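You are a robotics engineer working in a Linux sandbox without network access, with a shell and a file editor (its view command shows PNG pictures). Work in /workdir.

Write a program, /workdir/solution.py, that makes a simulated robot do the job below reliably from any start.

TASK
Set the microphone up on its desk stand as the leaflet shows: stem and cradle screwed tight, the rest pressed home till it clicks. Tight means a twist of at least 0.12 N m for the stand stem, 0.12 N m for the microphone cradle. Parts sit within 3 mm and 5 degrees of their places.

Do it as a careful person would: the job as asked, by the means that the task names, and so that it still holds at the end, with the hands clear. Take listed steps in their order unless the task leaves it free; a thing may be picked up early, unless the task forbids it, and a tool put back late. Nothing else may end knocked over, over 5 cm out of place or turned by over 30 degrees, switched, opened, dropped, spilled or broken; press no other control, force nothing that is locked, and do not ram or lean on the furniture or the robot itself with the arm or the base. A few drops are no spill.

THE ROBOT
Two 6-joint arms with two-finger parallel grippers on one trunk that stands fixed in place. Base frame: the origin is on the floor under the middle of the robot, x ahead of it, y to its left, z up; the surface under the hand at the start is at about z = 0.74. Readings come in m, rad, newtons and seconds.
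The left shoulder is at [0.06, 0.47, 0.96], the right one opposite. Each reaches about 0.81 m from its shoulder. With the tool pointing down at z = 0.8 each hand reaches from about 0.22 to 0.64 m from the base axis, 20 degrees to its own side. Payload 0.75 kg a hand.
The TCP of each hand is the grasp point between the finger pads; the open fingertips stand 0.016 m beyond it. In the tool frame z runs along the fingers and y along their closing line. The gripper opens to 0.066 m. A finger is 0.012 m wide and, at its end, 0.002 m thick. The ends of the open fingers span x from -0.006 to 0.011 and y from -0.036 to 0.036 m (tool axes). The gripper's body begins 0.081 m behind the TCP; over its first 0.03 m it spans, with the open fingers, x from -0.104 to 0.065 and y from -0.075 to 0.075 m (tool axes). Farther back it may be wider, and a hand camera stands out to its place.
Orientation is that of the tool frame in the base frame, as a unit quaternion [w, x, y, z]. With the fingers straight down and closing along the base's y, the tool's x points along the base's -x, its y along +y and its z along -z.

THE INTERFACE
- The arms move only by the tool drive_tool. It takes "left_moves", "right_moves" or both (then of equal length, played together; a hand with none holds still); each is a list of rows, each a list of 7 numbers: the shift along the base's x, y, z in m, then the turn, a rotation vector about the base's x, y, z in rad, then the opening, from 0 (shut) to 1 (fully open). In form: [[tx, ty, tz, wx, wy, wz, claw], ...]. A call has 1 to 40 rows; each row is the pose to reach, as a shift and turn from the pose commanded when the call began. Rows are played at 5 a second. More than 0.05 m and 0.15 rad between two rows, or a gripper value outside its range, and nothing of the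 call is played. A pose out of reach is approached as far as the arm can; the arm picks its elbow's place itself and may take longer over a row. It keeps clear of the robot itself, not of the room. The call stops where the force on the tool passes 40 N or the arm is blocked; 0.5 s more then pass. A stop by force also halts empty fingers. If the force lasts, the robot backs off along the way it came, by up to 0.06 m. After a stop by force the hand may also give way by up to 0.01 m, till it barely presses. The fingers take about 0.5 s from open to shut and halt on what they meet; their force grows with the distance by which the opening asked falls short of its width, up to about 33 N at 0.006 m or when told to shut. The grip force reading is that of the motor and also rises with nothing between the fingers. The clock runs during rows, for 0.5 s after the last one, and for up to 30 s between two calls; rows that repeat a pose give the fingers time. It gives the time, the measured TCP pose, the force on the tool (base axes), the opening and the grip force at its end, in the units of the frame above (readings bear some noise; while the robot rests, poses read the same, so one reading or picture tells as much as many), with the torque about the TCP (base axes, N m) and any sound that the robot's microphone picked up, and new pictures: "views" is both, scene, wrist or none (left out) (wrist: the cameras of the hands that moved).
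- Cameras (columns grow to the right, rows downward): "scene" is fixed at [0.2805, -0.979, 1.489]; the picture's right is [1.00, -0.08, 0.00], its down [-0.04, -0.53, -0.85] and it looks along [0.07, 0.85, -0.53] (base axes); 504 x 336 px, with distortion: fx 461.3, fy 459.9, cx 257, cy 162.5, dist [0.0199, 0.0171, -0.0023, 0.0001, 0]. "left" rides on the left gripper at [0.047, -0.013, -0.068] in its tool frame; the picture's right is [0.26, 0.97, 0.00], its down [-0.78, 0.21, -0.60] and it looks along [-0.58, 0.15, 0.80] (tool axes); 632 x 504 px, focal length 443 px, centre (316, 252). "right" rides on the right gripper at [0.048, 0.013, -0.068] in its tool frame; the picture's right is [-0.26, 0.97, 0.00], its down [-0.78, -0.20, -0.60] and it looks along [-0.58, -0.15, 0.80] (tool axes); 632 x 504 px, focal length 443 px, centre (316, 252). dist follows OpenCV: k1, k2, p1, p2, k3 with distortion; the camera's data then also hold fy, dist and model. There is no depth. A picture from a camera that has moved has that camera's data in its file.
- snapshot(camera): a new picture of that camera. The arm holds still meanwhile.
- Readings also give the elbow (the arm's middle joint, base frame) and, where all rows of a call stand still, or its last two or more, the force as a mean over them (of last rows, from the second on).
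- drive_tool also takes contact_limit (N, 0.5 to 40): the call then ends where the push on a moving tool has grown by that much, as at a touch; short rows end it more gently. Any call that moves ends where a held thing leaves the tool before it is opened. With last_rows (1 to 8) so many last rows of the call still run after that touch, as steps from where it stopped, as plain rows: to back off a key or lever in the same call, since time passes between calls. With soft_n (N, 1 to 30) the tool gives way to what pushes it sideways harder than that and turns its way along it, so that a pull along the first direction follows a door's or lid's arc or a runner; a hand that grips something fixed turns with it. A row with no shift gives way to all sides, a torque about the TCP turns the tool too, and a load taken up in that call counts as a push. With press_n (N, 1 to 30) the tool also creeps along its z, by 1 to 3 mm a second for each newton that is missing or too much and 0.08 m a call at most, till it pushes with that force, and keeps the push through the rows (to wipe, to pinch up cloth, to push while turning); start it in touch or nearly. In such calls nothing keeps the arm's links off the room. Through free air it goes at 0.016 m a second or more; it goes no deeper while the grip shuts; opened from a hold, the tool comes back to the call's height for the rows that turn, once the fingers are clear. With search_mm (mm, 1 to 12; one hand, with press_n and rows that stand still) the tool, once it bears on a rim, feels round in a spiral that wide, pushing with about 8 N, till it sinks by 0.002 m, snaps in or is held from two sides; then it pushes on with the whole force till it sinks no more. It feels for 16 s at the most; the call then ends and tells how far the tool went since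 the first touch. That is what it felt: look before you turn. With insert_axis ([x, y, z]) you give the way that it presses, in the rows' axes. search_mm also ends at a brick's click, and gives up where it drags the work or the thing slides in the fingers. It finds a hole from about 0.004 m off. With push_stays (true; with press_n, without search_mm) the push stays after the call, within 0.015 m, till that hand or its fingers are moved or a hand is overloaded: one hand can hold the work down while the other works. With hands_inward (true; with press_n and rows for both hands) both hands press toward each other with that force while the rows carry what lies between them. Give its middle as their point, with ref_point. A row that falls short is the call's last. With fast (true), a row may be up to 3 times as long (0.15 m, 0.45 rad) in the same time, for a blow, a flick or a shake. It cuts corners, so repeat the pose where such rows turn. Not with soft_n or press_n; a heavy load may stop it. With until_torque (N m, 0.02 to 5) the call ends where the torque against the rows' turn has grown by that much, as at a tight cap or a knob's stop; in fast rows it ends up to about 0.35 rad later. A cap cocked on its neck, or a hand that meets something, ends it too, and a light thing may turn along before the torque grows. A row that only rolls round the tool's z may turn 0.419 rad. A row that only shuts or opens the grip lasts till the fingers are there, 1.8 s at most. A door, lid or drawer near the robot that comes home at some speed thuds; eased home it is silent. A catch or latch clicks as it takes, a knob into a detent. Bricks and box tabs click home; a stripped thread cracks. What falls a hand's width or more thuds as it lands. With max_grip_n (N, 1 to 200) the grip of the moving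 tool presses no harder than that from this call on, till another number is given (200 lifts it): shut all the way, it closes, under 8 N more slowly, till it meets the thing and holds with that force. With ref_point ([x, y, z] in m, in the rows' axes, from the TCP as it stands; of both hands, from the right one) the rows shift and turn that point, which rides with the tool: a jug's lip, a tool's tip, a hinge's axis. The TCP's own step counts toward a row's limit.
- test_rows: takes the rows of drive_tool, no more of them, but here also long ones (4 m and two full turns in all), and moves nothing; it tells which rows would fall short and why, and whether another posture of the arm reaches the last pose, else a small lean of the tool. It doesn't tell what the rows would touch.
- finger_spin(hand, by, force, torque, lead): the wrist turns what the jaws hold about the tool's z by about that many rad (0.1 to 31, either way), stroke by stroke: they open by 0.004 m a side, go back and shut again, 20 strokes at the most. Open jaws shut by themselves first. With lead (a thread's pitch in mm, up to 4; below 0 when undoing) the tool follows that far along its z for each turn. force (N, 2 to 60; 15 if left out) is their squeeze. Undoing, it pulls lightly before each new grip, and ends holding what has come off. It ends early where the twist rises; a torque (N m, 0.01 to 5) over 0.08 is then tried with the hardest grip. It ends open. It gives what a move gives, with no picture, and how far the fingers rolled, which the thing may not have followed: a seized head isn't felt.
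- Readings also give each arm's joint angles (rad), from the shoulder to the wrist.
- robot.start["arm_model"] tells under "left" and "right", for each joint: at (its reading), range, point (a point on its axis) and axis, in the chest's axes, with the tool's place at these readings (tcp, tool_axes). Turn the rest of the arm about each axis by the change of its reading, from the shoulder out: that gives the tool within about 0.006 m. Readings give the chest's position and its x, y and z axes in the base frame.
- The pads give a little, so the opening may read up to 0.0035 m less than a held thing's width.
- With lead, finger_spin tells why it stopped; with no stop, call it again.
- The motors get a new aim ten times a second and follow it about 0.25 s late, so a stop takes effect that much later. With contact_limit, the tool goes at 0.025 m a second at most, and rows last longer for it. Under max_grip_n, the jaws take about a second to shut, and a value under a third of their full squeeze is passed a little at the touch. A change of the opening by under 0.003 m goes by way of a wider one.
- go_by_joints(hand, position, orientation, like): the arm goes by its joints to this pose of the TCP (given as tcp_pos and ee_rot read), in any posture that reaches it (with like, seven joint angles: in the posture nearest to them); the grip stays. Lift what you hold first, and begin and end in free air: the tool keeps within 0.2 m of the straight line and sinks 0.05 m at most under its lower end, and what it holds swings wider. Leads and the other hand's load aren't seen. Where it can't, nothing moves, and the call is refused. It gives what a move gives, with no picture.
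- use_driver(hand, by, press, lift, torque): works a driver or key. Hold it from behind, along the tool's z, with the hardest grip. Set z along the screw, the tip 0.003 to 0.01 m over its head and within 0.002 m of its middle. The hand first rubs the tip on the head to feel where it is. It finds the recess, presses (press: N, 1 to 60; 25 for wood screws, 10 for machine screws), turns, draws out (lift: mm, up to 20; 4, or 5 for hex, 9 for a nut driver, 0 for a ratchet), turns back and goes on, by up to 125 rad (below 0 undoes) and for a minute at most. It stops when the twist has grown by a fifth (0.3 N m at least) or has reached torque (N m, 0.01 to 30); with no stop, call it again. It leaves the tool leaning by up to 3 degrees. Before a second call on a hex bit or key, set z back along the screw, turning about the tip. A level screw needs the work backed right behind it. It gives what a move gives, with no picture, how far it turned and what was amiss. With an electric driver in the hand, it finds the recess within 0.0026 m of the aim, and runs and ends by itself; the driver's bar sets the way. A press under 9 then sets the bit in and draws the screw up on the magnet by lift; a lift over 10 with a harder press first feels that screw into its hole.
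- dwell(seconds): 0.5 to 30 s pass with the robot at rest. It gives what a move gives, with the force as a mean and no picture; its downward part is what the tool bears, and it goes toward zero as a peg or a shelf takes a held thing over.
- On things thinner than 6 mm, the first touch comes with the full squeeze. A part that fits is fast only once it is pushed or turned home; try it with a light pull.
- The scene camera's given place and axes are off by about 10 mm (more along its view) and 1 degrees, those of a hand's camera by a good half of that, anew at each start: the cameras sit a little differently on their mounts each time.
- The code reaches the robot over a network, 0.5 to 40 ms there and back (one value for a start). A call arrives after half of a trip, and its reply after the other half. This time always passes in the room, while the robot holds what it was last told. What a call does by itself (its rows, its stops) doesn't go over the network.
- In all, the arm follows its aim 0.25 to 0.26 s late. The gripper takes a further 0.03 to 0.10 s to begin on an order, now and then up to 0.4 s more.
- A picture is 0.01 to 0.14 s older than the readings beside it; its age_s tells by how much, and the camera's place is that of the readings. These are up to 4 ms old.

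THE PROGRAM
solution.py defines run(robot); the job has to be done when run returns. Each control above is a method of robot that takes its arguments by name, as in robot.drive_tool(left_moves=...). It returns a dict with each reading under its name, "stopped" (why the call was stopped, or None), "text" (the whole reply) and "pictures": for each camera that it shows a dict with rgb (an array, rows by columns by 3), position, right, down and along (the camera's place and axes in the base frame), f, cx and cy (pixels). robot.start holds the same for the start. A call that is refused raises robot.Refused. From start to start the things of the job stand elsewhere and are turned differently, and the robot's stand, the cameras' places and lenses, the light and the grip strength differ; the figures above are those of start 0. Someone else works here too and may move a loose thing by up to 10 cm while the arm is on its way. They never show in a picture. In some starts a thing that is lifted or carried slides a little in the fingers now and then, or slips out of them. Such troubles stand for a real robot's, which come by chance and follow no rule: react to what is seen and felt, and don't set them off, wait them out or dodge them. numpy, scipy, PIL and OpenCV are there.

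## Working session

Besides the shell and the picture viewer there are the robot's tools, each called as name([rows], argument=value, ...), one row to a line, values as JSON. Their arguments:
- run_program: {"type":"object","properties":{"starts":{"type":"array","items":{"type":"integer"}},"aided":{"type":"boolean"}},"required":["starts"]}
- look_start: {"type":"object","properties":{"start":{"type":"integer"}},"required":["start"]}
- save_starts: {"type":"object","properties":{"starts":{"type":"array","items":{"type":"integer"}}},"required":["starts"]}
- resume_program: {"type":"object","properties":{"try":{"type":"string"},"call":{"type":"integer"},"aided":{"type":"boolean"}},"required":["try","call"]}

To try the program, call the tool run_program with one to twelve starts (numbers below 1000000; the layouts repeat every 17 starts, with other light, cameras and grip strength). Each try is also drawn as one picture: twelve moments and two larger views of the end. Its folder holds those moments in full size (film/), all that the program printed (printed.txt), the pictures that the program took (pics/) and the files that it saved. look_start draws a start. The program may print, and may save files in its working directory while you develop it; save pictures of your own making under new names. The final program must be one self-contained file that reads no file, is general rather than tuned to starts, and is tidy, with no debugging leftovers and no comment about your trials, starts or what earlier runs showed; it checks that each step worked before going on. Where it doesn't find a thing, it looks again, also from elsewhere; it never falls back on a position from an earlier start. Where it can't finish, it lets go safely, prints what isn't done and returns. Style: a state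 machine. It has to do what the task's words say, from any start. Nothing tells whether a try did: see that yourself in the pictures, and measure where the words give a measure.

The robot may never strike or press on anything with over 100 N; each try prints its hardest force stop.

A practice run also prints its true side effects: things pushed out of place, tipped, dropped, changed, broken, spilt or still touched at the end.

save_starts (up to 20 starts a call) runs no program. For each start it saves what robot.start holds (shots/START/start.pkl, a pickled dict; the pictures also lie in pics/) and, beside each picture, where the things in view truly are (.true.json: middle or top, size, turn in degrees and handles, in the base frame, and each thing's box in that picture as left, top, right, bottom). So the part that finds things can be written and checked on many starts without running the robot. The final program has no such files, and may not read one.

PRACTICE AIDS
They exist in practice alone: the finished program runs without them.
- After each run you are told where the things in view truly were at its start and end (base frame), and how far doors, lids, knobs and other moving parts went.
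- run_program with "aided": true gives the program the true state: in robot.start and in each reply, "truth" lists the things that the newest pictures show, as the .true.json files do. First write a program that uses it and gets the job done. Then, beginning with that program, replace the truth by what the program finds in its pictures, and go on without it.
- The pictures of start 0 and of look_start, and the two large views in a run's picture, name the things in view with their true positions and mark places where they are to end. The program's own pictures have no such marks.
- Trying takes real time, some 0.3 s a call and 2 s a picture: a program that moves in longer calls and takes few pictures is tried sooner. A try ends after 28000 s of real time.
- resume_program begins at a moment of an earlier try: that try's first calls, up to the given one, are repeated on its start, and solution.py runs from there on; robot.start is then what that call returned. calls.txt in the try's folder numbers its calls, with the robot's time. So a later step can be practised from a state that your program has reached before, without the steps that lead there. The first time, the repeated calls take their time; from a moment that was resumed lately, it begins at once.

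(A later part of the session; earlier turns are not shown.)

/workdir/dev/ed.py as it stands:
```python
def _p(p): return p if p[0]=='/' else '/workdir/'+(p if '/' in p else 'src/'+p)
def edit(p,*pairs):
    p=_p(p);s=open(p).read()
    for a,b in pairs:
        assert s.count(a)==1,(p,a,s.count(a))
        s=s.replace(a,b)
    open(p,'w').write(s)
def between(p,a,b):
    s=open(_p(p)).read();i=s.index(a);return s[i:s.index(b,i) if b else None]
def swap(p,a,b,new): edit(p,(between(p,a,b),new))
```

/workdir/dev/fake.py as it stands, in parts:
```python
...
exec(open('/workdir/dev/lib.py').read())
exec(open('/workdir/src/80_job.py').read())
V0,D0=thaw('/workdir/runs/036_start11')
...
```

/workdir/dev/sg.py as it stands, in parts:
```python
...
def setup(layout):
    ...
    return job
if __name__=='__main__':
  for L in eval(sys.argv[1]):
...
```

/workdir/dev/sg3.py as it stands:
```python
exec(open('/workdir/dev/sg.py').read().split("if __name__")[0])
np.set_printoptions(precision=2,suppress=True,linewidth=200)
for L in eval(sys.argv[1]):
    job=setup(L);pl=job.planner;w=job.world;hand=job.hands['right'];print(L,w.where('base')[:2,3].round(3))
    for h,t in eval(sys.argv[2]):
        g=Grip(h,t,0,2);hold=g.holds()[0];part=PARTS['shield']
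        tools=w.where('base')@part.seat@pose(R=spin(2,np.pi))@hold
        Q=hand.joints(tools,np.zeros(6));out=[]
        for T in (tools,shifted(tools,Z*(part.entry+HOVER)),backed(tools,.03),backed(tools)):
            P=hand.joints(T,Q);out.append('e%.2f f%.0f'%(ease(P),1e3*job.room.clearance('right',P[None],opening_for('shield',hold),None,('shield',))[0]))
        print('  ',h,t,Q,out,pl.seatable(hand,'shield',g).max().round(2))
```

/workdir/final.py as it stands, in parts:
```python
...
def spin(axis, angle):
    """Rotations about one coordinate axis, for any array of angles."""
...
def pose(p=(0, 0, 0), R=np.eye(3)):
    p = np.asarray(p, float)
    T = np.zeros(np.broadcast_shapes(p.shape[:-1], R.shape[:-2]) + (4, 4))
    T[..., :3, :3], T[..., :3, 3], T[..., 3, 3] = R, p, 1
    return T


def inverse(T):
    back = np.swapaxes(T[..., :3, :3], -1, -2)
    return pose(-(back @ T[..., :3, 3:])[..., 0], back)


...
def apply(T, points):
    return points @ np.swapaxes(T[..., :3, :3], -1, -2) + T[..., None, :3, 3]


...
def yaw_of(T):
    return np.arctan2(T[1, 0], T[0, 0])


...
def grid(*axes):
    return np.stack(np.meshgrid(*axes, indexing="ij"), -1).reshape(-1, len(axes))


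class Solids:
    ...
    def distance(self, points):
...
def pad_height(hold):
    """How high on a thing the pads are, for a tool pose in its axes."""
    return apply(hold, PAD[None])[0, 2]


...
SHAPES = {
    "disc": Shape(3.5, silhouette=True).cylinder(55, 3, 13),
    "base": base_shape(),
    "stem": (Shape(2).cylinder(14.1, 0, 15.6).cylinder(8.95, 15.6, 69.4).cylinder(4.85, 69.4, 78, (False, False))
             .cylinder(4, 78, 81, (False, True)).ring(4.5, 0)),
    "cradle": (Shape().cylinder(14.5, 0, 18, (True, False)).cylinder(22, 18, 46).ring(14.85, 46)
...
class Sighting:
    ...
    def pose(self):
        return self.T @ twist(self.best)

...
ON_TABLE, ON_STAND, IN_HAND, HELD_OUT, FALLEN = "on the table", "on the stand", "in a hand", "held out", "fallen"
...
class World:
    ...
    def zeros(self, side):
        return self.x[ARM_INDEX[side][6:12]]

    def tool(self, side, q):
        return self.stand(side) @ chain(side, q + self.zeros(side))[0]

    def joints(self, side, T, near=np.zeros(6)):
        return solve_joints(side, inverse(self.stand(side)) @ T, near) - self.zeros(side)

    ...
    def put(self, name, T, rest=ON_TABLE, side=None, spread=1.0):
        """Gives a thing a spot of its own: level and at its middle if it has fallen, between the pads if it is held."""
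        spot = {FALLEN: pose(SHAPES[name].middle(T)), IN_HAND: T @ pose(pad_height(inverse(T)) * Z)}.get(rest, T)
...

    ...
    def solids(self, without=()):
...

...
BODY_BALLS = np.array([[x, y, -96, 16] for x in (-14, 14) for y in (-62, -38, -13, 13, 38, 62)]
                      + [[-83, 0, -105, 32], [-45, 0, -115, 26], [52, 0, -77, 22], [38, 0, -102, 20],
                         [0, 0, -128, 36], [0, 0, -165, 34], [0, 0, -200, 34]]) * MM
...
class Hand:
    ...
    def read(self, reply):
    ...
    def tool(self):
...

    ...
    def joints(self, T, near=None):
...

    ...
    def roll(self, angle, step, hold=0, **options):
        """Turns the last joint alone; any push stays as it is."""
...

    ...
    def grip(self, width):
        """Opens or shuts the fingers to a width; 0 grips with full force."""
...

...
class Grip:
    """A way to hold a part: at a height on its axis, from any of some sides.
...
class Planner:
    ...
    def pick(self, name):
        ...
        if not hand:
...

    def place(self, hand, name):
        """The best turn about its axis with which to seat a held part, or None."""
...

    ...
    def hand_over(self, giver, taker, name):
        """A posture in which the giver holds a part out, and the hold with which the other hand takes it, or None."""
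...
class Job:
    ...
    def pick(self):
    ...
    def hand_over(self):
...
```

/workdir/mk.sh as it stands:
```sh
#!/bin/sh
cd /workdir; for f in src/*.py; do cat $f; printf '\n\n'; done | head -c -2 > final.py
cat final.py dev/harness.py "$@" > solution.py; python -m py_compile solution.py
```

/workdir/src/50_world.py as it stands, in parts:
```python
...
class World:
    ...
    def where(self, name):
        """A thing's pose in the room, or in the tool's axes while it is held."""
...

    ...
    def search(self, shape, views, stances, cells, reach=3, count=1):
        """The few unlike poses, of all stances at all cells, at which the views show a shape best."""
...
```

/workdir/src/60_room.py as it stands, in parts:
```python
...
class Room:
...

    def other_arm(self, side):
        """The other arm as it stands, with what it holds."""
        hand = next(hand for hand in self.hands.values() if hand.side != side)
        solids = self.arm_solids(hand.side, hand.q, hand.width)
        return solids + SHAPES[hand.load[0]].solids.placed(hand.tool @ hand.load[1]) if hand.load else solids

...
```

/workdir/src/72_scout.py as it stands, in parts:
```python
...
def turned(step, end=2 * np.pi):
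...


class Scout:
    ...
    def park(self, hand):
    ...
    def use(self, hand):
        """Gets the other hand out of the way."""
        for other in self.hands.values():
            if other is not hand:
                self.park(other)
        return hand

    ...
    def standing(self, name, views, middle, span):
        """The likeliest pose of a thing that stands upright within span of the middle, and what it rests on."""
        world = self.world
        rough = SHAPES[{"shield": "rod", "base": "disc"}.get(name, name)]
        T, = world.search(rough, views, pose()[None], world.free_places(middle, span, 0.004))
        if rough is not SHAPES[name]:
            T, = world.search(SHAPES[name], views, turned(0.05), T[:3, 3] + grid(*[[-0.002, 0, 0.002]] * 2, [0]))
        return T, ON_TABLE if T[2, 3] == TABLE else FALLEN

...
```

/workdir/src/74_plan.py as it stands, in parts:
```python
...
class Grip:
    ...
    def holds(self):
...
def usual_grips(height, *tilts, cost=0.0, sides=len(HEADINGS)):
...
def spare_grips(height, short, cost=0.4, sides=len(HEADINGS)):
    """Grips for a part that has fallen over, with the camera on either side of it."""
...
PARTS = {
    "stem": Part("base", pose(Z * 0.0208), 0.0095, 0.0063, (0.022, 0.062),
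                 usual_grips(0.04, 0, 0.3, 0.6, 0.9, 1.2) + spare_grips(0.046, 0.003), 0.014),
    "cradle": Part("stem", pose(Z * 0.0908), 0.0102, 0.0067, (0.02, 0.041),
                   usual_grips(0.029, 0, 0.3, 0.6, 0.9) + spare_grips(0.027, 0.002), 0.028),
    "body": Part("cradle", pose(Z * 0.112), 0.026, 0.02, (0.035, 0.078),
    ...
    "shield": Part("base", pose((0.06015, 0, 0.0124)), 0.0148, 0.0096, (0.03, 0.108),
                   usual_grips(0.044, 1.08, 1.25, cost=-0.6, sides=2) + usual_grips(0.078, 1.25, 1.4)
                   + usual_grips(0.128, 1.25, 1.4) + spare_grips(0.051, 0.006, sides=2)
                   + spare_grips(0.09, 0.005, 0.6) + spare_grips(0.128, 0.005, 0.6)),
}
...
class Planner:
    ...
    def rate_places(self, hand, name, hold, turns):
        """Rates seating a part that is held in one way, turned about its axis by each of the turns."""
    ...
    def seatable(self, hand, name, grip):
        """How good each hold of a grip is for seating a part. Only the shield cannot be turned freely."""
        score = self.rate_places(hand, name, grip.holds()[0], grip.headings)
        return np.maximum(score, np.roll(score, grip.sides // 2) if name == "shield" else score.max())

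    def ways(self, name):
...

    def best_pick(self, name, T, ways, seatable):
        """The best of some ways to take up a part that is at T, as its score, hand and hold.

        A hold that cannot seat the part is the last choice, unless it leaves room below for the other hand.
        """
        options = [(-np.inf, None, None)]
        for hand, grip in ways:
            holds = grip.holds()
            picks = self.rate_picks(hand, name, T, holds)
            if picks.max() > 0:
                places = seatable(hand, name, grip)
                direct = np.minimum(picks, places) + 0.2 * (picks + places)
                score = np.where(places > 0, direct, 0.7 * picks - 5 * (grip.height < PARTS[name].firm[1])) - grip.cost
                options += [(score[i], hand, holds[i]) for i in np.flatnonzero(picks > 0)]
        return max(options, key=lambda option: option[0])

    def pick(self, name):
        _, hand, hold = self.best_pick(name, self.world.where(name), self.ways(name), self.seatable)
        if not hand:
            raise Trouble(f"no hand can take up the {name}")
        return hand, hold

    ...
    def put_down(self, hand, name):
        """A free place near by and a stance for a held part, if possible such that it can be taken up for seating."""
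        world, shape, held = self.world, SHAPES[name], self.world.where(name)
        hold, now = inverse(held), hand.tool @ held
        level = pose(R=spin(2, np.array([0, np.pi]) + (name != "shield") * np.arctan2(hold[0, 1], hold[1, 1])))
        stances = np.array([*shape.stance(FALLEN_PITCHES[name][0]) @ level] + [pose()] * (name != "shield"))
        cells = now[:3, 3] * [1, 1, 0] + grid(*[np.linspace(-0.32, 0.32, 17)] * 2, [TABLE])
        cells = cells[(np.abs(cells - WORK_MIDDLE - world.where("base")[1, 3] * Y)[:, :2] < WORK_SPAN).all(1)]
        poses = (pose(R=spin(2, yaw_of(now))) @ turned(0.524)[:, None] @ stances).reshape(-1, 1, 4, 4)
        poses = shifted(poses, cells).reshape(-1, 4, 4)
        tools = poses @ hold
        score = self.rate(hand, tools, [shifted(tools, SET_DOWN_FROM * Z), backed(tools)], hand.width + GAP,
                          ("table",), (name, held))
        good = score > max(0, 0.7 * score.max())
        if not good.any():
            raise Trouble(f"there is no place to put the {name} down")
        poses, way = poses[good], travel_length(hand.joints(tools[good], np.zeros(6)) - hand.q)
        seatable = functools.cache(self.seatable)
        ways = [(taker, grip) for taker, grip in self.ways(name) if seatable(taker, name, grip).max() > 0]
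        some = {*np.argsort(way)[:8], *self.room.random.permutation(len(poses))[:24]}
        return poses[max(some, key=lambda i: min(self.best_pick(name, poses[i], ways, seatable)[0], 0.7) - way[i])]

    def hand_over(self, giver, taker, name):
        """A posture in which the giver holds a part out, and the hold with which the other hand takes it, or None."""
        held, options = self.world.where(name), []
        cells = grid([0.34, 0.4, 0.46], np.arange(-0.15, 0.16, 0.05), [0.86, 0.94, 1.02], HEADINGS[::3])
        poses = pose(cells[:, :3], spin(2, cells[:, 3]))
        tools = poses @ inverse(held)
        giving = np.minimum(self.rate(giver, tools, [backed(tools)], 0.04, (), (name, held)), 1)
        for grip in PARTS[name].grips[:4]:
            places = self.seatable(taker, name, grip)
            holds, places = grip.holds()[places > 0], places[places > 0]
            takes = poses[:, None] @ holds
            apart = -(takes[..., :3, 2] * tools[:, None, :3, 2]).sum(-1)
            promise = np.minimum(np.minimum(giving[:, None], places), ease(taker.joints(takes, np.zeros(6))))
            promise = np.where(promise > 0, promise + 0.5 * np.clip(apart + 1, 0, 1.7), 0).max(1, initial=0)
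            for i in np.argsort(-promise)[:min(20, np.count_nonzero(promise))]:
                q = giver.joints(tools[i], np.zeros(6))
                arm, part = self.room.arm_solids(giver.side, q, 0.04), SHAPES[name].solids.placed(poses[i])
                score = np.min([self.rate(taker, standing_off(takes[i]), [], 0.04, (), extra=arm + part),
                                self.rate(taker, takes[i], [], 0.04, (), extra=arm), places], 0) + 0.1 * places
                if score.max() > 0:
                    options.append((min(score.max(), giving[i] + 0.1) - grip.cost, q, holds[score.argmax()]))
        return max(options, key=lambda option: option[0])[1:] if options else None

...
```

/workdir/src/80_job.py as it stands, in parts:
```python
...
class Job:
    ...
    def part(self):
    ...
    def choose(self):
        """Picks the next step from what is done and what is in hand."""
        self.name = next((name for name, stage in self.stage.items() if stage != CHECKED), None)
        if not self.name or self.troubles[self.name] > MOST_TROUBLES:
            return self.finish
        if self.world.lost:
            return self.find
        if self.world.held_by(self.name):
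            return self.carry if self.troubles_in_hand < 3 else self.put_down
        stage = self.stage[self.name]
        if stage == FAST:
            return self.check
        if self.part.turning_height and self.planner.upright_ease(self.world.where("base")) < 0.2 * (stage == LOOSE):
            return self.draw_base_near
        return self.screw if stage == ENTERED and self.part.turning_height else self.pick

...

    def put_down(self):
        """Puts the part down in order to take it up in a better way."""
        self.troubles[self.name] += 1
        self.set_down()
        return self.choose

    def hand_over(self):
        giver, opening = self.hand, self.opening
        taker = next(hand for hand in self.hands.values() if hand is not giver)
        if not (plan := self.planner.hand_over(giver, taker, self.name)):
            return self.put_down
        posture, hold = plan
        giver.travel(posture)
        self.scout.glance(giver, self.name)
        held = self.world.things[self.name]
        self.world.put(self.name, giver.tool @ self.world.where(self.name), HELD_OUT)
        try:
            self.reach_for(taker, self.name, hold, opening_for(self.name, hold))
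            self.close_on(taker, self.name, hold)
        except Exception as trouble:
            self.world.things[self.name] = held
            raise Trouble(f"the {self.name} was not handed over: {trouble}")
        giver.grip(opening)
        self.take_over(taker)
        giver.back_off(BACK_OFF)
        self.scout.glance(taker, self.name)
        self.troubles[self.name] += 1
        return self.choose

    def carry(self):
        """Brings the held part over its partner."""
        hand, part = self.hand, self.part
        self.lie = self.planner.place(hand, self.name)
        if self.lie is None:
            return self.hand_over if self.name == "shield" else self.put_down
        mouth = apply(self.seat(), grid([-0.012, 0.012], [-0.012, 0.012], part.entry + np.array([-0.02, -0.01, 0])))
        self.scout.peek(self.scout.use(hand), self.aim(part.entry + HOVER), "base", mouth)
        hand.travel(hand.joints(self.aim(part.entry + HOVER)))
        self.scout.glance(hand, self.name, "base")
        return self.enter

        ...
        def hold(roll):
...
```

```bash
cd /workdir && export OMP_NUM_THREADS=1 OPENBLAS_NUM_THREADS=1; python - <<'E'
exec(open('/workdir/dev/ed.py').read())
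edit('74_plan.py',
('''usual_grips(0.044, 1.08, 1.25, cost=-0.6, sides=2) + usual_grips(0.078, 1.25, 1.4)
                   + usual_grips(0.128, 1.25, 1.4) + spare_grips(0.051, 0.006, sides=2)
                   + spare_grips(0.09, 0.005, 0.6) + spare_grips(0.128, 0.005, 0.6)),''',
'''usual_grips(0.044, 0.95, 1.08, cost=-0.6, sides=2) + usual_grips(0.128, 1.25, 1.4)
                   + usual_grips(0.078, 1.25, 1.4, cost=1) + spare_grips(0.051, 0.006, sides=2)
                   + spare_grips(0.128, 0.005) + spare_grips(0.09, 0.005, 1.2)),'''),
('''        """How good each hold of a grip is for seating a part. Only the shield cannot be turned freely."""
        score = self.rate_places(hand, name, grip.holds()[0], grip.headings)
        return np.maximum(score, np.roll(score, grip.sides // 2) if name == "shield" else score.max())
''','''        """How good each hold of a grip is for seating a part. The shield fits two ways round, the rest any way."""
        score = self.rate_places(hand, name, grip.holds()[0], grip.headings)
        return np.maximum(score, 0.6 * np.roll(score, grip.sides // 2) if name == "shield" else score.max())

    def usable(self, hand, name, grip):
        """Like seatable; but a high hold, from which the other hand can take the part and seat it, counts too."""
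        if grip.height < PARTS[name].firm[1]:
            return self.seatable(hand, name, grip)
        taker = self.room.other_hand(hand.side)
        can_seat = any(self.seatable(taker, name, low).max() > 0 for low in PARTS[name].grips[:2])
        return np.full(grip.sides, 0.5 if can_seat else -9)
'''),
('''    def best_pick(self, name, T, ways, seatable):
        """The best of some ways to take up a part that is at T, as its score, hand and hold.

        A hold that cannot seat the part is the last choice, unless it leaves room below for the other hand.
        """
''','''    def best_pick(self, name, T, ways, usable):
        """The best of some ways to take up a part that is at T, as its score, hand and hold.

        A hold that has to be given up again on the table is the last choice.
        """
'''),
('''                places = seatable(hand, name, grip)
                direct = np.minimum(picks, places) + 0.2 * (picks + places)
                score = np.where(places > 0, direct, 0.7 * picks - 5 * (grip.height < PARTS[name].firm[1])) - grip.cost
''','''                places = usable(hand, name, grip)
                direct = np.minimum(picks, places) + 0.2 * (picks + places)
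                score = np.where(places > 0, direct, 0.7 * picks - 5) - grip.cost
'''),
('self.ways(name), self.seatable)','self.ways(name), self.usable)'),
('''        seatable = functools.cache(self.seatable)
        ways = [(taker, grip) for taker, grip in self.ways(name) if seatable(taker, name, grip).max() > 0]
''','''        usable = functools.cache(self.usable)
        ways = [(taker, grip) for taker, grip in self.ways(name) if usable(taker, name, grip).max() > 0]
'''),
('poses[i], ways, seatable)[0]','poses[i], ways, usable)[0]'),
('''        for grip in PARTS[name].grips[:4]:
            places = self.seatable(taker, name, grip)
''','''        for grip in PARTS[name].grips[:6]:
            places = self.usable(taker, name, grip)
'''),
)
edit('60_room.py',
('''    def other_arm(self, side):
        """The other arm as it stands, with what it holds."""
        hand = next(hand for hand in self.hands.values() if hand.side != side)
''','''    def other_hand(self, side):
        return next(hand for hand in self.hands.values() if hand.side != side)

    def other_arm(self, side):
        """The other arm as it stands, with what it holds."""
        hand = self.other_hand(side)
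'''))
edit('72_scout.py',
('''        for other in self.hands.values():
            if other is not hand:
                self.park(other)
        return hand''','''        self.park(self.room.other_hand(hand.side))
        return hand'''),
('''            T, = world.search(SHAPES[name], views, turned(0.05), T[:3, 3] + grid(*[[-0.002, 0, 0.002]] * 2, [0]))
''','''            turns = turned(0.05)
            if name == "shield":
                turns = pose(R=spin(2, yaw_of(world.where("base")) - np.pi / 2)) @ turned(0.05, np.pi)
            T, = world.search(SHAPES[name], views, turns, T[:3, 3] + grid(*[[-0.002, 0, 0.002]] * 2, [0]))
'''))
edit('80_job.py',
('''        taker = next(hand for hand in self.hands.values() if hand is not giver)
''','''        taker = self.room.other_hand(giver.side)
'''),
('''            return self.carry if self.troubles_in_hand < 3 else self.put_down
''','''            return self.carry if self.troubles_in_hand < 3 else self.regrip
'''),
('''            return self.hand_over if self.name == "shield" else self.put_down
''','''            return self.regrip
'''),
('''    def put_down(self):
        """Puts the part down in order to take it up in a better way."""
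''','''    def regrip(self):
        """Gives up a hold with which the part does not go on."""
        return self.hand_over if self.name == "shield" and self.troubles_in_hand < 5 else self.put_down

    def put_down(self):
        """Puts the part down in order to take it up in a better way."""
'''))
E
cat src/50_world.py
```

```text
# ---------------------------------------------------------------- what is known of the arms and the things

ARM_ERROR = np.r_[4 * MM, 4 * MM, 4 * MM, 0.006, 0.006, 0.01,
                  np.radians([0.8, 0.6, 0.7, 2.5, 1.6, 2.5]),
                  5 * MM, 5 * MM, 7 * MM, 0.008, 0.008, 0.008]
ARM_INDEX = {"left": np.arange(18), "right": np.arange(18, 36)}
VIEW_ERROR = np.array([0.25 * MM] * 3 + [0.0006] * 3)
SEEN, CLEARLY_SEEN, SURELY_SEEN = 0.22, 0.34, 0.45
DECISIVE = 9
FRESH = np.array([7, 7, 0.2, 0.25, 0.25, 3])


def doubt(across, up=0.1 * MM, lean=0.001, yaw=0.001):
    """How far off a pose may be, along and about its own axes."""
    return np.array([across, across, up, lean, lean, yaw])


ON_TABLE, ON_STAND, IN_HAND, HELD_OUT, FALLEN = "on the table", "on the stand", "in a hand", "held out", "fallen"
UNREST = {
    ON_TABLE: doubt(1.5 * MM, 0.5 * MM, 0.004, 0.012),
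    ON_STAND: doubt(1.2 * MM, 2 * MM, 0.006),
    IN_HAND: doubt(1.2 * MM, 1.5 * MM, 0.012, 0.03),
    HELD_OUT: doubt(2 * MM, 3 * MM, 0.02, 0.05),
    FALLEN: doubt(2 * MM, 0.5 * MM, 0.012, 0.04),
}
SHIFTS = {
    ON_TABLE: grid(*[range(-8, 9, 4)] * 2, [0]) * MM,
    ON_STAND: grid(*[[-4, 0, 4]] * 2, range(-8, 9, 4)) * MM,
    IN_HAND: np.vstack([grid(*[[-3, 0, 3]] * 2, [-4, 0]), grid([0], [0], range(-50, 10, 4))]) * MM,
    HELD_OUT: grid(*[range(-8, 9, 4)] * 2, range(-12, 13, 4)) * MM,
    FALLEN: grid(*[range(-10, 11, 4)] * 2, [0]) * MM,
}
SWIVELS = pose(R=spin(2, np.linspace(-0.3, 0.3, 8)))
SLIDES = np.array([pose(PAD + (x, 0, z), spin(1, angle)) @ pose(-PAD)
                   for x, z, angle in grid([-0.005, 0, 0.005], [0, 0.005], [-0.36, -0.24, -0.12, 0.12, 0.24, 0.36])])


@dataclass(eq=False)
class Spot:
    """A pose that a thing kept for a while: in the room, or in the axes of the tool on one side."""
    guess: np.ndarray
    index: np.ndarray
    rest: str
    side: str


class World:
    """A joint estimate of both arms' errors (stand, joint zeros, camera mount) and of the things' poses."""

    def __init__(self):
        self.views, self.mounts = [], {}
        self.forget()

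    def forget(self):
        self.x, self.spread = np.zeros(36), np.tile(ARM_ERROR, 2)
        self.things, self.lost = {}, {}
        for view in self.views:
            view.sightings, view.block = {}, None

    def stand(self, side):
        return pose(SHOULDER[side]) @ twist(self.x[ARM_INDEX[side][:6]]) @ pose(-SHOULDER[side])

    def zeros(self, side):
        return self.x[ARM_INDEX[side][6:12]]

    def tool(self, side, q):
        return self.stand(side) @ chain(side, q + self.zeros(side))[0]

    def joints(self, side, T, near=np.zeros(6)):
        return solve_joints(side, inverse(self.stand(side)) @ T, near) - self.zeros(side)

    def mount(self, side):
        return self.mounts[side] @ twist(self.x[ARM_INDEX[side][12:]])

    def camera(self, view):
        return self.tool(view.side, view.q) @ view.on_tool @ twist(self.x[ARM_INDEX[view.side][12:]])

    def new_spot(self, T, rest, side, spread):
        if rest in (ON_TABLE, ON_STAND):
            T = pose([*T[:2, 3], TABLE if rest == ON_TABLE else T[2, 3]], spin(2, yaw_of(T)))
        self.x, self.spread = np.r_[self.x, np.zeros(6)], np.r_[self.spread, UNREST[rest] * spread]
        return Spot(T, len(self.x) - 6 + np.arange(6), rest, side)

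    def put(self, name, T, rest=ON_TABLE, side=None, spread=1.0):
        """Gives a thing a spot of its own: level and at its middle if it has fallen, between the pads if it is held."""
        spot = {FALLEN: pose(SHAPES[name].middle(T)), IN_HAND: T @ pose(pad_height(inverse(T)) * Z)}.get(rest, T)
        self.things[name] = self.new_spot(spot, rest, side, spread), inverse(spot) @ T

    def fix(self, name, to, offset):
        self.things[name] = self.things[to][0], offset

    def group(self, name):
        """A thing and all that is fixed together with it, each with its pose in their spot's axes."""
        return {other: offset for other, (spot, offset) in self.things.items() if spot is self.things[name][0]}

    def renew(self, name, T, spread=1.0):
        """Gives a thing's whole group a new spot."""
        old = self.things[name][0]
        spot = self.new_spot(T, old.rest, old.side, spread)
        self.things.update({other: (spot, offset) for other, offset in self.group(name).items()})
        return spot

    def lose(self, name, place):
        """Forgets a thing's group, except where it was last and how it hangs together."""
        group = self.group(name)
        self.lost[name] = place, {other: inverse(group[name]) @ offset for other, offset in group.items()}
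        for other in group:
            del self.things[other]

    def spot_pose(self, spot):
        return spot.guess @ twist(self.x[spot.index])

    def where(self, name):
        """A thing's pose in the room, or in the tool's axes while it is held."""
        spot, offset = self.things[name]
        return self.spot_pose(spot) @ offset

    def rest(self, name):
        return self.things[name][0].rest if name in self.things else None

    def held_by(self, name):
        return self.things[name][0].side

    def solids(self, without=()):
        standing = [name for name in self.things if name not in without and not self.held_by(name)]
        return Solids.join(SHAPES[name].solids.placed(self.where(name)) for name in standing)

    def add(self, view):
        self.mounts.setdefault(view.side, view.on_tool)
        view.mask_fingers(self.mount(view.side))
        self.views.append(view)
        for old in self.views[-25:-24]:
            old.maps = {}
        return view

    def linearise(self, view, tolerance):
        """A view's share of the normal equations, with the view's own small pose error taken out."""
        side = view.side
        camera, mount, stand = self.camera(view), self.mount(side), self.stand(side)
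        _, points, axes = chain(side, view.q + self.zeros(side))
        moves = np.hstack([adjoint(pose(SHOULDER[side])),
                           adjoint(stand) @ np.hstack([np.cross(points, axes), axes]).T, adjoint(camera)])
        spots = [spot for spot in view.sightings if spot]
        index = np.concatenate([ARM_INDEX[side]] + [spot.index for spot in spots])
        H = np.diag(np.r_[np.zeros(len(index)), VIEW_ERROR ** -2])
        g = np.zeros(len(H))
        for spot, seen in view.sightings.items():
            J = np.zeros((6, len(H)))
            T = self.spot_pose(spot) if spot else pose()
            if spot and not spot.side:
                J[:, :18] = -adjoint(inverse(T)) @ moves
                J[:, -6:] = J[:, 12:18]
                T = inverse(camera) @ T
            else:
                T = inverse(mount) @ T
                J[:, 12:18] = -adjoint(inverse(T))
            if spot:
                first = 18 + 6 * spots.index(spot)
                J[:, first:first + 6] = np.eye(6)
            d = untwist(inverse(seen.T) @ T)
            seen.misfit = (d - seen.best) @ seen.H @ (d - seen.best)
            weight = 1 / (1 + seen.misfit / tolerance)
            H += weight * J.T @ seen.H @ J
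            g += weight * J.T @ (seen.b - seen.H @ d)
        share = H[:-6, -6:] @ np.linalg.inv(H[-6:, -6:])
        return index, H[:-6, :-6] - share @ H[-6:, :-6], g[:-6] - share @ g[-6:], self.x[index]

    def solve(self, tolerance=60.0):
        H, g = np.diag(self.spread ** -2), -self.x / self.spread ** 2
        for view in self.views:
            if not view.block or np.abs(self.x[view.block[0]] - view.block[3]).max() > 0.001:
                view.block = self.linearise(view, tolerance)
            index, block, pull, at = view.block
            H[np.ix_(index, index)] += block
            g[index] += pull - block @ (self.x[index] - at)
        self.x = self.x + np.linalg.solve(H, g)

    def before_camera(self, view, name):
        """The pose of a thing's spot in a camera's axes."""
        spot = self.things[name][0]
        return inverse(self.mount(view.side) if spot.side else self.camera(view)) @ self.spot_pose(spot)

    def edges(self, view, name, T):
        """The edges that a thing's group shows when its spot is at T before the camera, in the spot's axes."""
        mount, group = self.mount(view.side), self.group(name)
        solids = {other: SHAPES[other].solids.placed((T if other in group else self.before_camera(view, other)) @ offset)
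                  for other, (spot, offset) in self.things.items() if spot.side in (None, view.side)}
        edges = []
        for member, offset in group.items():
            points, tangents, kinds = SHAPES[member].outline(inverse(T @ offset)[:3, 3])
            near = apply(T @ offset, points)
            others = Solids.join(solid for other, solid in solids.items() if other != member)
            seen = ~(others.hides(np.zeros(3), near) | fingers_hide(view.width, mount[:3, 3], apply(mount, near)))
            edges.append((apply(offset, points[seen]), tangents[seen] @ offset[:3, :3].T, kinds[seen]))
        return [np.concatenate(x) for x in zip(*edges)]

    def follow(self, view, name, T, reaches, loose):
        """Pulls a spot before the camera on to the edges in one picture. Returns the last Sighting or None."""
        seen, start = None, T
        for reach in reaches:
            seen = view.measure(T, *self.edges(view, name, T), reach, loose, untwist(inverse(T) @ start))
            if not seen:
                break
            T = seen.pose
        return seen

    def observe(self, views, reaches=(5, 4, 3)):
        """Fits all things that stand in the room to the views and updates the estimate."""
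        standing = {spot: name for name, (spot, _) in self.things.items() if not spot.side}
        for reach in reaches:
            for view in views:
                view.sightings, view.block = {}, None
                for spot, name in standing.items():
                    T = self.before_camera(view, name)
                    far = reach * np.linalg.norm(T[:3, 3]) / view.focal
                    seen = self.follow(view, name, T, [reach], doubt(far, far, 0.02, 0.05))
                    if seen and seen.quality > SEEN:
                        view.sightings[spot] = seen
            self.solve()

    def in_view(self, view, name):
        T = self.before_camera(view, name)
        pixels, _, usable = view.edge_pixels(T, *self.edges(view, name, T)[:2])
        return (usable & ((pixels > 8) & (pixels < view.size - 8)).all(1)).sum() >= 40

    def quality(self, view, name):
        """How well a thing's edges show in a view about where it is believed to be (None if out of sight)."""
        seen = self.follow(view, name, self.before_camera(view, name), (5, 3), doubt(0.5 * MM, 0.3 * MM, 0.003, 0.01))
        return seen.quality if seen and seen.count >= 30 else None

    def shows(self, views, name):
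        """The usual quality of a thing in those views that have it in sight, or None."""
        qualities = [quality for view in views if (quality := self.quality(view, name)) is not None]
        return np.median(qualities) if qualities else None

    def likely_poses(self, view, name):
        """Poses before the camera to which a thing's spot may have been shifted, turned or have slid in the fingers."""
        spot, expected = self.things[name][0], self.before_camera(view, name)
        poses = [expected @ pose(SHIFTS[spot.rest])]
        if name == "base":
            poses.append(expected @ SWIVELS)
        if spot.side:
            poses.append(inverse(self.mount(spot.side)) @ SLIDES @ self.spot_pose(spot))
        return np.vstack(poses)

    def refit(self, view, name):
        """Fits a thing anew to a close view, also some way off where it is expected. Returns whether it shows."""
        spot, expected = self.things[name][0], self.before_camera(view, name)
        loose, camera = UNREST[spot.rest], self.spot_pose(spot) @ inverse(expected)
        guess = spot.guess if spot.rest == IN_HAND else self.spot_pose(spot)

        def merit(seen):
            off = untwist(inverse(expected) @ seen.pose) / loose
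            return seen.support - min(off @ off / 3, DECISIVE)

        def ranked(starts, reaches):
            fits = (self.follow(view, name, T, reaches, loose) for T in starts)
            return sorted(filter(None, fits), key=merit, reverse=True)

        rough = ranked(self.likely_poses(view, name), (12, 7))[:4]
        fits = ranked([expected] + [seen.pose for seen in rough], (7, 5, 3))
        if not fits or fits[0].quality < SEEN:
            return False
        best = fits[0]
        moved = best.surprise(inverse(camera) @ guess, loose) > (16 if spot.side else 36)
        spot = self.renew(name, camera @ best.pose if moved else guess)
        self.x[spot.index] = untwist(inverse(spot.guess) @ camera @ best.pose)
        view.sightings[spot], view.block = best, None
        self.solve()
        return True

    def fit_mount(self, views):
        """Finds where a camera sits from the fingers, which stay put in its pictures while all else moves."""
        stack = np.array([view.rgb for view in views])
        light = stack.max((0, 3))
        dark = cv2.morphologyEx(np.uint8(light < 0.55 * np.percentile(light, 75)), cv2.MORPH_OPEN, round_kernel(3))
        plain = np.full_like(stack[0], 200)
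        for contour in sorted(cv2.findContours(dark, cv2.RETR_EXTERNAL, cv2.CHAIN_APPROX_SIMPLE)[0],
                              key=cv2.contourArea)[-2:]:
            cv2.fillConvexPoly(plain, cv2.convexHull(contour), (30, 30, 30))
        still = self.add(copy.copy(views[-1]))
        for image, reaches in ((plain, (70, 50, 30, 20, 10, 6)), (stack.mean(0), (4, 3))):
            still.rgb, still.maps = image, {}
            for reach in reaches:
                mount = self.mount(still.side)
                seen = still.measure(inverse(mount), *still.finger_outline(mount), reach, ARM_ERROR[12:] * 2)
                still.sightings, still.block = {None: seen}, None
                self.solve(np.inf)
        for view in views:
            view.mask_fingers(self.mount(view.side))
        return seen.quality > 0.3

    def spot_disc(self, view):
        """Looks for the base as a dark disc on the wood, which works while the camera's pose is still rough."""
        step, corner = 0.004, np.array([0.15, -0.5, TABLE + 0.006])
        cells = corner + step * grid(np.arange(150), np.arange(250), [0])
        back = inverse(self.camera(view))
        pixels = view.project(apply(back, cells))
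        wood, shown = view.lookup(view.wood(), pixels)
        red = view.lookup(view.rgb[..., 0], pixels)[0]
        dark = ~wood & (red < 0.75 * np.median(red[wood & shown]) if (wood & shown).any() else False)
        wood, dark, shown = (np.float32(x & shown).reshape(150, 250) for x in (wood, dark, shown))
        radius = np.hypot(*np.mgrid[-20:21, -20:21]) * step
        best, found = 0.6, None
        for scale in (0.86, 0.93, 1.0, 1.07, 1.15):
            score = 1.0
            for image, inner, outer in ((dark, 0.035, 0.055), (wood, 0.061, 0.07)):
                kernel = np.float32((radius > inner * scale) & (radius < outer * scale))
                share = [cv2.filter2D(x, -1, kernel / kernel.sum(), borderType=cv2.BORDER_CONSTANT)
                         for x in (image, shown)]
                score = score * share[0] / np.maximum(share[1], 0.7)
            if score.max() > best:
                best, found = score.max(), back @ pose(cells[score.argmax()] - 0.006 * scale * Z)
                found[:3, 3] /= scale
        if found is None:
            return None
        mount = self.mount(view.side)
        for reach in (10, 8, 6, 4, 3, 3):
            edges = SHAPES["disc"].outline(inverse(found)[:3, 3])
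            shown = ~fingers_hide(view.width, mount[:3, 3], apply(mount @ found, edges[0]))
            seen = view.measure(found, *(x[shown] for x in edges), reach, doubt(0.01, 0.01, 0.03))
            if not seen:
                return None
            found = seen.pose
        return seen if seen.quality > 0.5 and seen.count > 50 else None

    def anchor(self, views):
        """A first correction of the arms from the base's disc alone. Returns the views that agree on it."""
        discs = {view: seen for view in views if (seen := self.spot_disc(view))}
        if len(discs) < 4:
            return []
        middle = np.median([(self.camera(view) @ seen.T)[:3, 3] for view, seen in discs.items()], 0)
        self.put("base", pose(middle), spread=FRESH * [5, 5, 1, 1, 1, 0.01])
        for view, seen in discs.items():
            view.sightings = {self.things["base"][0]: seen}
        for tolerance in (1e4, 3e3, 1e3, 300, 100, 30, 30):
            for view in discs:
                view.block = None
            self.solve(tolerance)
        return [view for view, seen in discs.items() if seen.misfit < 150]

    def scan(self, shape, views, poses, reach):
        """How well the views show a shape's edges at each of some poses with about the same axes."""
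        total, count = np.zeros(len(poses)), np.zeros(len(poses))
        tiles = np.round((poses[:, :2, 3] - poses[:, :2, 3].mean(0)) / 0.07) @ [1000, 1]
        for view in views:
            before = inverse(self.camera(view)) @ poses
            for tile in np.unique(tiles):
                inside = np.flatnonzero(tiles == tile)
                T = pose(before[inside, :3, 3].mean(0), before[0, :3, :3])
                if (np.abs(view.project(T[:3, 3]) - view.centre) > view.size * 0.8).any():
                    continue
                points, tangents, _ = shape.outline(inverse(T)[:3, 3])
                _, normals, usable = view.edge_pixels(T, points, tangents)
                keep = np.flatnonzero(usable)
                keep = keep[np.linspace(0, len(keep) - 1, min(len(keep), 70)).astype(int)]
                pixels = view.project(apply(np.float32(before[inside]), np.float32(points[keep])))
                edge, shown = view.lookup(view.edge_maps(reach), pixels, direction_bin(normals[keep]))
                total[inside] += (edge * shown).sum(1) / max(len(keep), 1) / 100
                count[inside] += shown.sum(1) / max(len(keep), 1)
        return total / (count + 0.15 * len(views))

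    def free_places(self, middle, span, step):
        """Points within span of the middle on which a thing may rest: on the free table or on the base."""
        cells = middle * [1, 1, 0] + grid(*(np.arange(-s, s + 1e-6, step) for s in span), [TABLE])
        solids = self.solids()
        cells[solids.distance(cells + DISC_TOP / 2 * Z) < 0, 2] += DISC_TOP
        room = solids.distance(cells + 0.01 * Z)
        return cells[room >= min(0.008, room.max())]

    def search(self, shape, views, stances, cells, reach=3, count=1):
        """The few unlike poses, of all stances at all cells, at which the views show a shape best."""
        poses = shifted(stances[:, None], cells)
        scores = np.array([self.scan(shape, views, row, reach) for row in poses])
        best = []
        for _ in range(count):
            best.append(poses.reshape(-1, 4, 4)[scores.argmax()])
            scores[np.abs((poses - best[-1])[..., :3, 2:] * [0.03, 1]).max((2, 3)) < 0.02] = -1
        return best

    def polish(self, shape, views, T, random):
        """Improves the rough pose of a resting thing by random trials in ever smaller steps."""
        middle, lean = pose(shape.height / 2 * Z), min(0.15, 0.02 / shape.height)
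        level, solids = (T @ middle)[2, 2:], self.solids()
        for size in np.geomspace(1, 0.12, 14):
            step = random.normal(size=(6, 200)) * np.linspace(0, 1.5 * size, 200)
            R = spin(0, lean * step[3]) @ spin(1, lean * step[4]) @ spin(2, 0.3 * bool(shape.tubes) * step[5])
            trials = T @ middle @ pose(0.007 * step[:3].T, R) @ inverse(middle)
            raised = np.abs((trials @ middle)[:, 2, 2:] - level) @ [0.2, 3] * (0.2 if shape.tubes else 1)
            sunk = solids.distance((trials @ middle)[:, :3, 3]) < 0
            T = trials[np.argmax(self.scan(shape, views, trials, 5 if size > 0.4 else 3) - raised - sunk)]
        return T
```

```bash
cd /workdir && export OMP_NUM_THREADS=1 OPENBLAS_NUM_THREADS=1; ./mk.sh; cat dev/lib.py | head -30; cat > dev/sg4.py <<'E'
exec(open('/workdir/dev/sg.py').read().split("if __name__")[0])
for L in eval(sys.argv[1]):
    job=setup(L);pl=job.planner;w=job.world;T=w.where('shield');print(L,T[:2,3].round(2),np.degrees(yaw_of(T)).round(),end=' ')
    h,hold=pl.pick('shield');tl=lambda hold:'%.3f tilt %.2f head %.0f'%(pad_height(hold),np.arccos(-hold[2,2]),np.degrees(np.arctan2(hold[1,2],hold[0,2])))
    print(h.side[0],tl(hold),end=' ')
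    for k in range(3):
        h.q=h.joints(T@hold,np.zeros(6));h.width=.007;w.put('shield',inverse(hold),IN_HAND,h.side)
        lie=pl.place(h,'shield')
        if lie is not None and (k or len(sys.argv)<3): print('place %.0f'%np.degrees(yaw_of(lie)),pl.rate_places(h,'shield',hold,np.array([0,np.pi])).round(2));break
        t=job.room.other_hand(h.side);t0=time.time();plan=pl.hand_over(h,t,'shield')
        if not plan: print('NO HANDOVER');break
        T=w.tool(h.side,plan[0])@inverse(hold);h,hold=t,plan[1];print('->',h.side[0],T[:3,3].round(2),tl(hold),'%.0fs'%(time.time()-t0),end=' ')
    else: print()
E
(python dev/sg4.py 'range(9)' > /tmp/a.txt 2>&1 &  python dev/sg4.py 'range(9,17)' > /tmp/b.txt 2>&1; wait; cat /tmp/a.txt /tmp/b.txt)
```

```text
import glob,pickle,time,sys,json,os
exec(''.join(open(f).read()+'\n' for f in sorted(glob.glob(os.environ.get('SRC','/workdir/src')+'/[0-7]*.py'))))
np.set_printoptions(precision=4, suppress=True, linewidth=170)
NAMES={'stand stem':'stem','microphone body':'body','mesh grille':'grille','microphone cradle':'cradle','stand base':'base','shield holder':'holder','pop shield':'shield'}
def fused(side,r):
    q=np.delete(r[side+'_joint angles'],2)*JOINT_SIGN[side];T=chain(side,q)[0];W=np.array([3.]*3+[1.]*3)
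    e=np.r_[r[side+'_tcp_pos']-T[:3,3],unrot(from_quaternion(r[side+'_ee_rot'])@T[:3,:3].T)];J=jacobian(side,q)*W[:,None]
    return q+np.linalg.solve(J.T@J+np.eye(6),J.T@(W*e))
def load(run):
    V=[]
    for r in pickle.load(open(run+'/log.pkl','rb')):
        for c,p in (r.get('pictures') or {}).items():
            if c=='scene': continue
            st=r.get('_last',r);v=View(c,p,fused(c,st),st[c+'_gripper_width']);v.truth=r.get('truth');V.append(v)
    return V
def true_poses(things):
    P={}
    for t in things:
        n=NAMES.get(t['name'])
        if not n: continue
        R=rot([0,0,np.radians(t['yaw'])]);p=np.array([*t['centre'][:2],0.74])
        if n=='base': p-=R@[0.008,0,0]
        P[n]=pose(p,R)
    return P
def shot_truth(s):
    P={}
    for f in glob.glob('/workdir/shots/%d/pics/*.true.json'%(s%17)):
        j=json.load(open(f));P.update(true_poses(j if isinstance(j,list) else j['things']))
    return P
def draw(w,v,names=None,sc=1,up=True):
0 [0.41 0.16] -58.0 l 0.128 tilt 1.25 head 15 -> r [ 0.34 -0.15  0.94] 0.044 tilt 0.95 head 180 1s place 0 [ 0.94 -9.  ]
1 [0.58 0.09] -68.0 l 0.128 tilt 1.25 head 25 -> r [0.34 0.1  1.02] 0.044 tilt 0.95 head 180 1s place 0 [ 0.94 -9.  ]
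2 [0.44 0.2 ] -48.0 l 0.128 tilt 1.25 head 15 -> r [ 0.34 -0.15  0.94] 0.044 tilt 0.95 head 180 1s place 0 [ 0.9 -9. ]
3 [0.6  0.02] -68.0 l 0.128 tilt 1.25 head 10 -> r [0.34 0.15 0.94] 0.044 tilt 0.95 head 180 1s place 0 [ 0.94 -9.  ]
4 [0.5  0.04] -33.0 l 0.128 tilt 1.25 head -5 -> r [ 0.34 -0.15  0.94] 0.044 tilt 0.95 head 180 1s place 0 [ 0.92 -9.  ]
5 [ 0.58 -0.04] -56.0 l 0.128 tilt 1.25 head 30 -> r [0.34 0.1  1.02] 0.044 tilt 0.95 head 180 1s place 0 [ 0.92 -9.  ]
6 [0.47 0.14] -70.0 l 0.128 tilt 1.25 head 30 -> r [ 0.46 -0.    1.02] 0.044 tilt 0.95 head 180 1s place 0 [ 0.93 -9.  ]
7 [0.41 0.11] -31.0 l 0.128 tilt 1.25 head -15 -> r [ 0.34 -0.15  0.94] 0.044 tilt 0.95 head 180 1s place 0 [ 0.93 -9.  ]
8 [0.57 0.1 ] -39.0 l 0.128 tilt 1.25 head 5 -> r [0.34 0.15 0.94] 0.044 tilt 0.95 head 180 1s place 0 [ 0.94 -9.  ]
9 [ 0.52 -0.  ] -27.0 l 0.128 tilt 1.25 head -35 -> r [0.34 0.1  0.94] 0.044 tilt 0.95 head 180 1s place 0 [ 0.94 -9.  ]
10 [0.42 0.1 ] -60.0 l 0.128 tilt 1.25 head 15 -> r [0.34 0.15 1.02] 0.044 tilt 0.95 head 180 1s place 0 [ 0.93 -9.  ]
11 [0.45 0.08] -7.0 l 0.128 tilt 1.25 head -40 -> r [0.4  0.05 1.02] 0.044 tilt 0.95 head 180 1s place 0 [ 0.93 -9.  ]
12 [0.45 0.21] -67.0 l 0.128 tilt 1.25 head 35 -> r [ 0.46 -0.05  1.02] 0.044 tilt 0.95 head 180 1s place 0 [ 0.94 -9.  ]
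13 [0.5  0.16] -22.0 l 0.128 tilt 1.25 head -15 -> r [ 0.34 -0.15  0.94] 0.044 tilt 0.95 head 180 1s place 0 [ 0.94 -9.  ]
14 [0.43 0.2 ] -43.0 l 0.128 tilt 1.25 head 5 -> r [0.34 0.05 1.02] 0.044 tilt 0.95 head 180 1s place 0 [ 0.9 -9. ]
15 [0.51 0.17] -35.0 l 0.128 tilt 1.25 head 0 -> r [ 0.34 -0.15  0.94] 0.044 tilt 0.95 head 180 1s place 0 [ 0.93 -9.  ]
16 [0.48 0.08] -76.0 l 0.128 tilt 1.25 head 35 -> r [0.34 0.15 1.02] 0.044 tilt 0.95 head 180 1s place 0 [ 0.93 -9.  ]
```

```bash
cd /workdir && export OMP_NUM_THREADS=1 OPENBLAS_NUM_THREADS=1; python dev/sg3.py '[6,7,15,16,3,2]' '[(.044,1.08),(.044,1.02),(.05,1.08),(.052,1.05)]'; python - <<'E'
exec(open('/workdir/dev/lib.py').read())
for h,t in [(.044,.95),(.044,1.02),(.044,1.08),(.05,1.08),(.052,1.05)]:
    hold=Grip(h,t,0,2).holds()[0]
    c=apply(hold,BODY_BALLS[:,:3]);print(h,t,(SHAPES['shield'].solids.distance(c)-BODY_BALLS[:,3]).min(), SHAPES['shield'].solids.distance(apply(hold,np.array([[-.104,0,-.081]]))))
E
```

```text
6 [ 0.43 -0.03]
   0.044 1.08 [ 0.49  0.74  1.78 -1.48 -0.89  0.71] ['e1.00 f16', 'e1.00 f41', 'e1.00 f16', 'e1.00 f3'] 0.22
   0.044 1.02 [ 0.51  0.72  1.77 -1.55 -0.84  0.78] ['e1.00 f16', 'e1.00 f41', 'e1.00 f28', 'e1.00 f16'] 1.01
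   0.05 1.08 [ 0.49  0.73  1.79 -1.49 -0.89  0.73] ['e1.00 f21', 'e1.00 f38', 'e1.00 f19', 'e1.00 f6'] 0.37
   0.052 1.05 [ 0.5   0.71  1.78 -1.53 -0.87  0.77] ['e1.00 f23', 'e1.00 f37', 'e1.00 f27', 'e1.00 f13'] 0.83
7 [ 0.43 -0.03]
   0.044 1.08 [ 0.49  0.74  1.78 -1.48 -0.89  0.71] ['e1.00 f16', 'e1.00 f41', 'e1.00 f16', 'e1.00 f3'] 0.22
   0.044 1.02 [ 0.51  0.72  1.77 -1.55 -0.84  0.78] ['e1.00 f16', 'e1.00 f41', 'e1.00 f28', 'e1.00 f16'] 1.01
   0.05 1.08 [ 0.49  0.73  1.79 -1.49 -0.89  0.73] ['e1.00 f21', 'e1.00 f38', 'e1.00 f19', 'e1.00 f6'] 0.37
   0.052 1.05 [ 0.5   0.71  1.78 -1.53 -0.87  0.77] ['e1.00 f23', 'e1.00 f37', 'e1.00 f27', 'e1.00 f13'] 0.83
15 [ 0.46 -0.05]
   0.044 1.08 [ 0.42  0.78  1.7   1.56  0.94 -2.37] ['e1.00 f16', 'e1.00 f31', 'e1.00 f0', 'e1.00 f-15'] -5.4
   0.044 1.02 [ 0.44  0.76  1.69  1.5   0.89 -2.3 ] ['e1.00 f16', 'e1.00 f41', 'e1.00 f14', 'e1.00 f-0'] -5.4
   0.05 1.08 [ 0.42  0.76  1.7   1.55  0.94 -2.35] ['e1.00 f18', 'e1.00 f35', 'e1.00 f4', 'e1.00 f-11'] -5.4
   0.052 1.05 [ 0.43  0.75  1.7   1.52  0.91 -2.31] ['e1.00 f23', 'e1.00 f37', 'e1.00 f12', 'e1.00 f-2'] -5.4
16 [ 0.43 -0.03]
   0.044 1.08 [ 0.49  0.74  1.78 -1.48 -0.89  0.71] ['e1.00 f16', 'e1.00 f41', 'e1.00 f16', 'e1.00 f3'] 0.22
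   0.044 1.02 [ 0.51  0.72  1.77 -1.55 -0.84  0.78] ['e1.00 f16', 'e1.00 f41', 'e1.00 f28', 'e1.00 f16'] 1.01
   0.05 1.08 [ 0.49  0.73  1.79 -1.49 -0.89  0.73] ['e1.00 f21', 'e1.00 f38', 'e1.00 f19', 'e1.00 f6'] 0.37
   0.052 1.05 [ 0.5   0.71  1.78 -1.53 -0.87  0.77] ['e1.00 f23', 'e1.00 f37', 'e1.00 f27', 'e1.00 f13'] 0.83
3 [ 0.48 -0.07]
   0.044 1.08 [ 0.35  0.8   1.65  1.49  0.98 -2.34] ['e1.00 f16', 'e1.00 f41', 'e1.00 f20', 'e1.00 f8'] 0.43
   0.044 1.02 [ 0.37  0.78  1.65  1.43  0.93 -2.27] ['e1.00 f16', 'e1.00 f41', 'e1.00 f31', 'e1.00 f21'] 0.94
   0.05 1.08 [ 0.35  0.78  1.66  1.48  0.98 -2.32] ['e1.00 f21', 'e1.00 f38', 'e1.00 f23', 'e1.00 f10'] 0.57
   0.052 1.05 [ 0.36  0.77  1.66  1.45  0.96 -2.29] ['e1.00 f23', 'e1.00 f37', 'e1.00 f31', 'e1.00 f18'] 1.03
2 [0.49 0.08]
   0.044 1.08 [ 0.62  1.01  1.18  1.45  0.8  -1.98] ['e0.71 f16', 'e0.98 f41', 'e1.00 f22', 'e1.00 f11'] 0.64
   0.044 1.02 [ 0.63  1.    1.16  1.35  0.78 -1.88] ['e0.75 f16', 'e1.00 f41', 'e1.00 f31', 'e1.00 f25'] 0.85
   0.05 1.08 [ 0.62  0.99  1.19  1.44  0.81 -1.97] ['e0.76 f21', 'e1.00 f38', 'e1.00 f24', 'e1.00 f15'] 0.84
   0.052 1.05 [ 0.63  0.98  1.18  1.39  0.79 -1.92] ['e0.80 f23', 'e1.00 f37', 'e1.00 f31', 'e1.00 f22'] 0.89
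0.044 0.95 0.006605216890573501 [0.0069]
0.044 1.02 0.015013062983751296 [0.0164]
0.044 1.08 0.02230467426776886 [0.0246]
0.05 1.08 0.023151570588350295 [0.0246]
0.052 1.05 0.019791653037071227 [0.0205]
```

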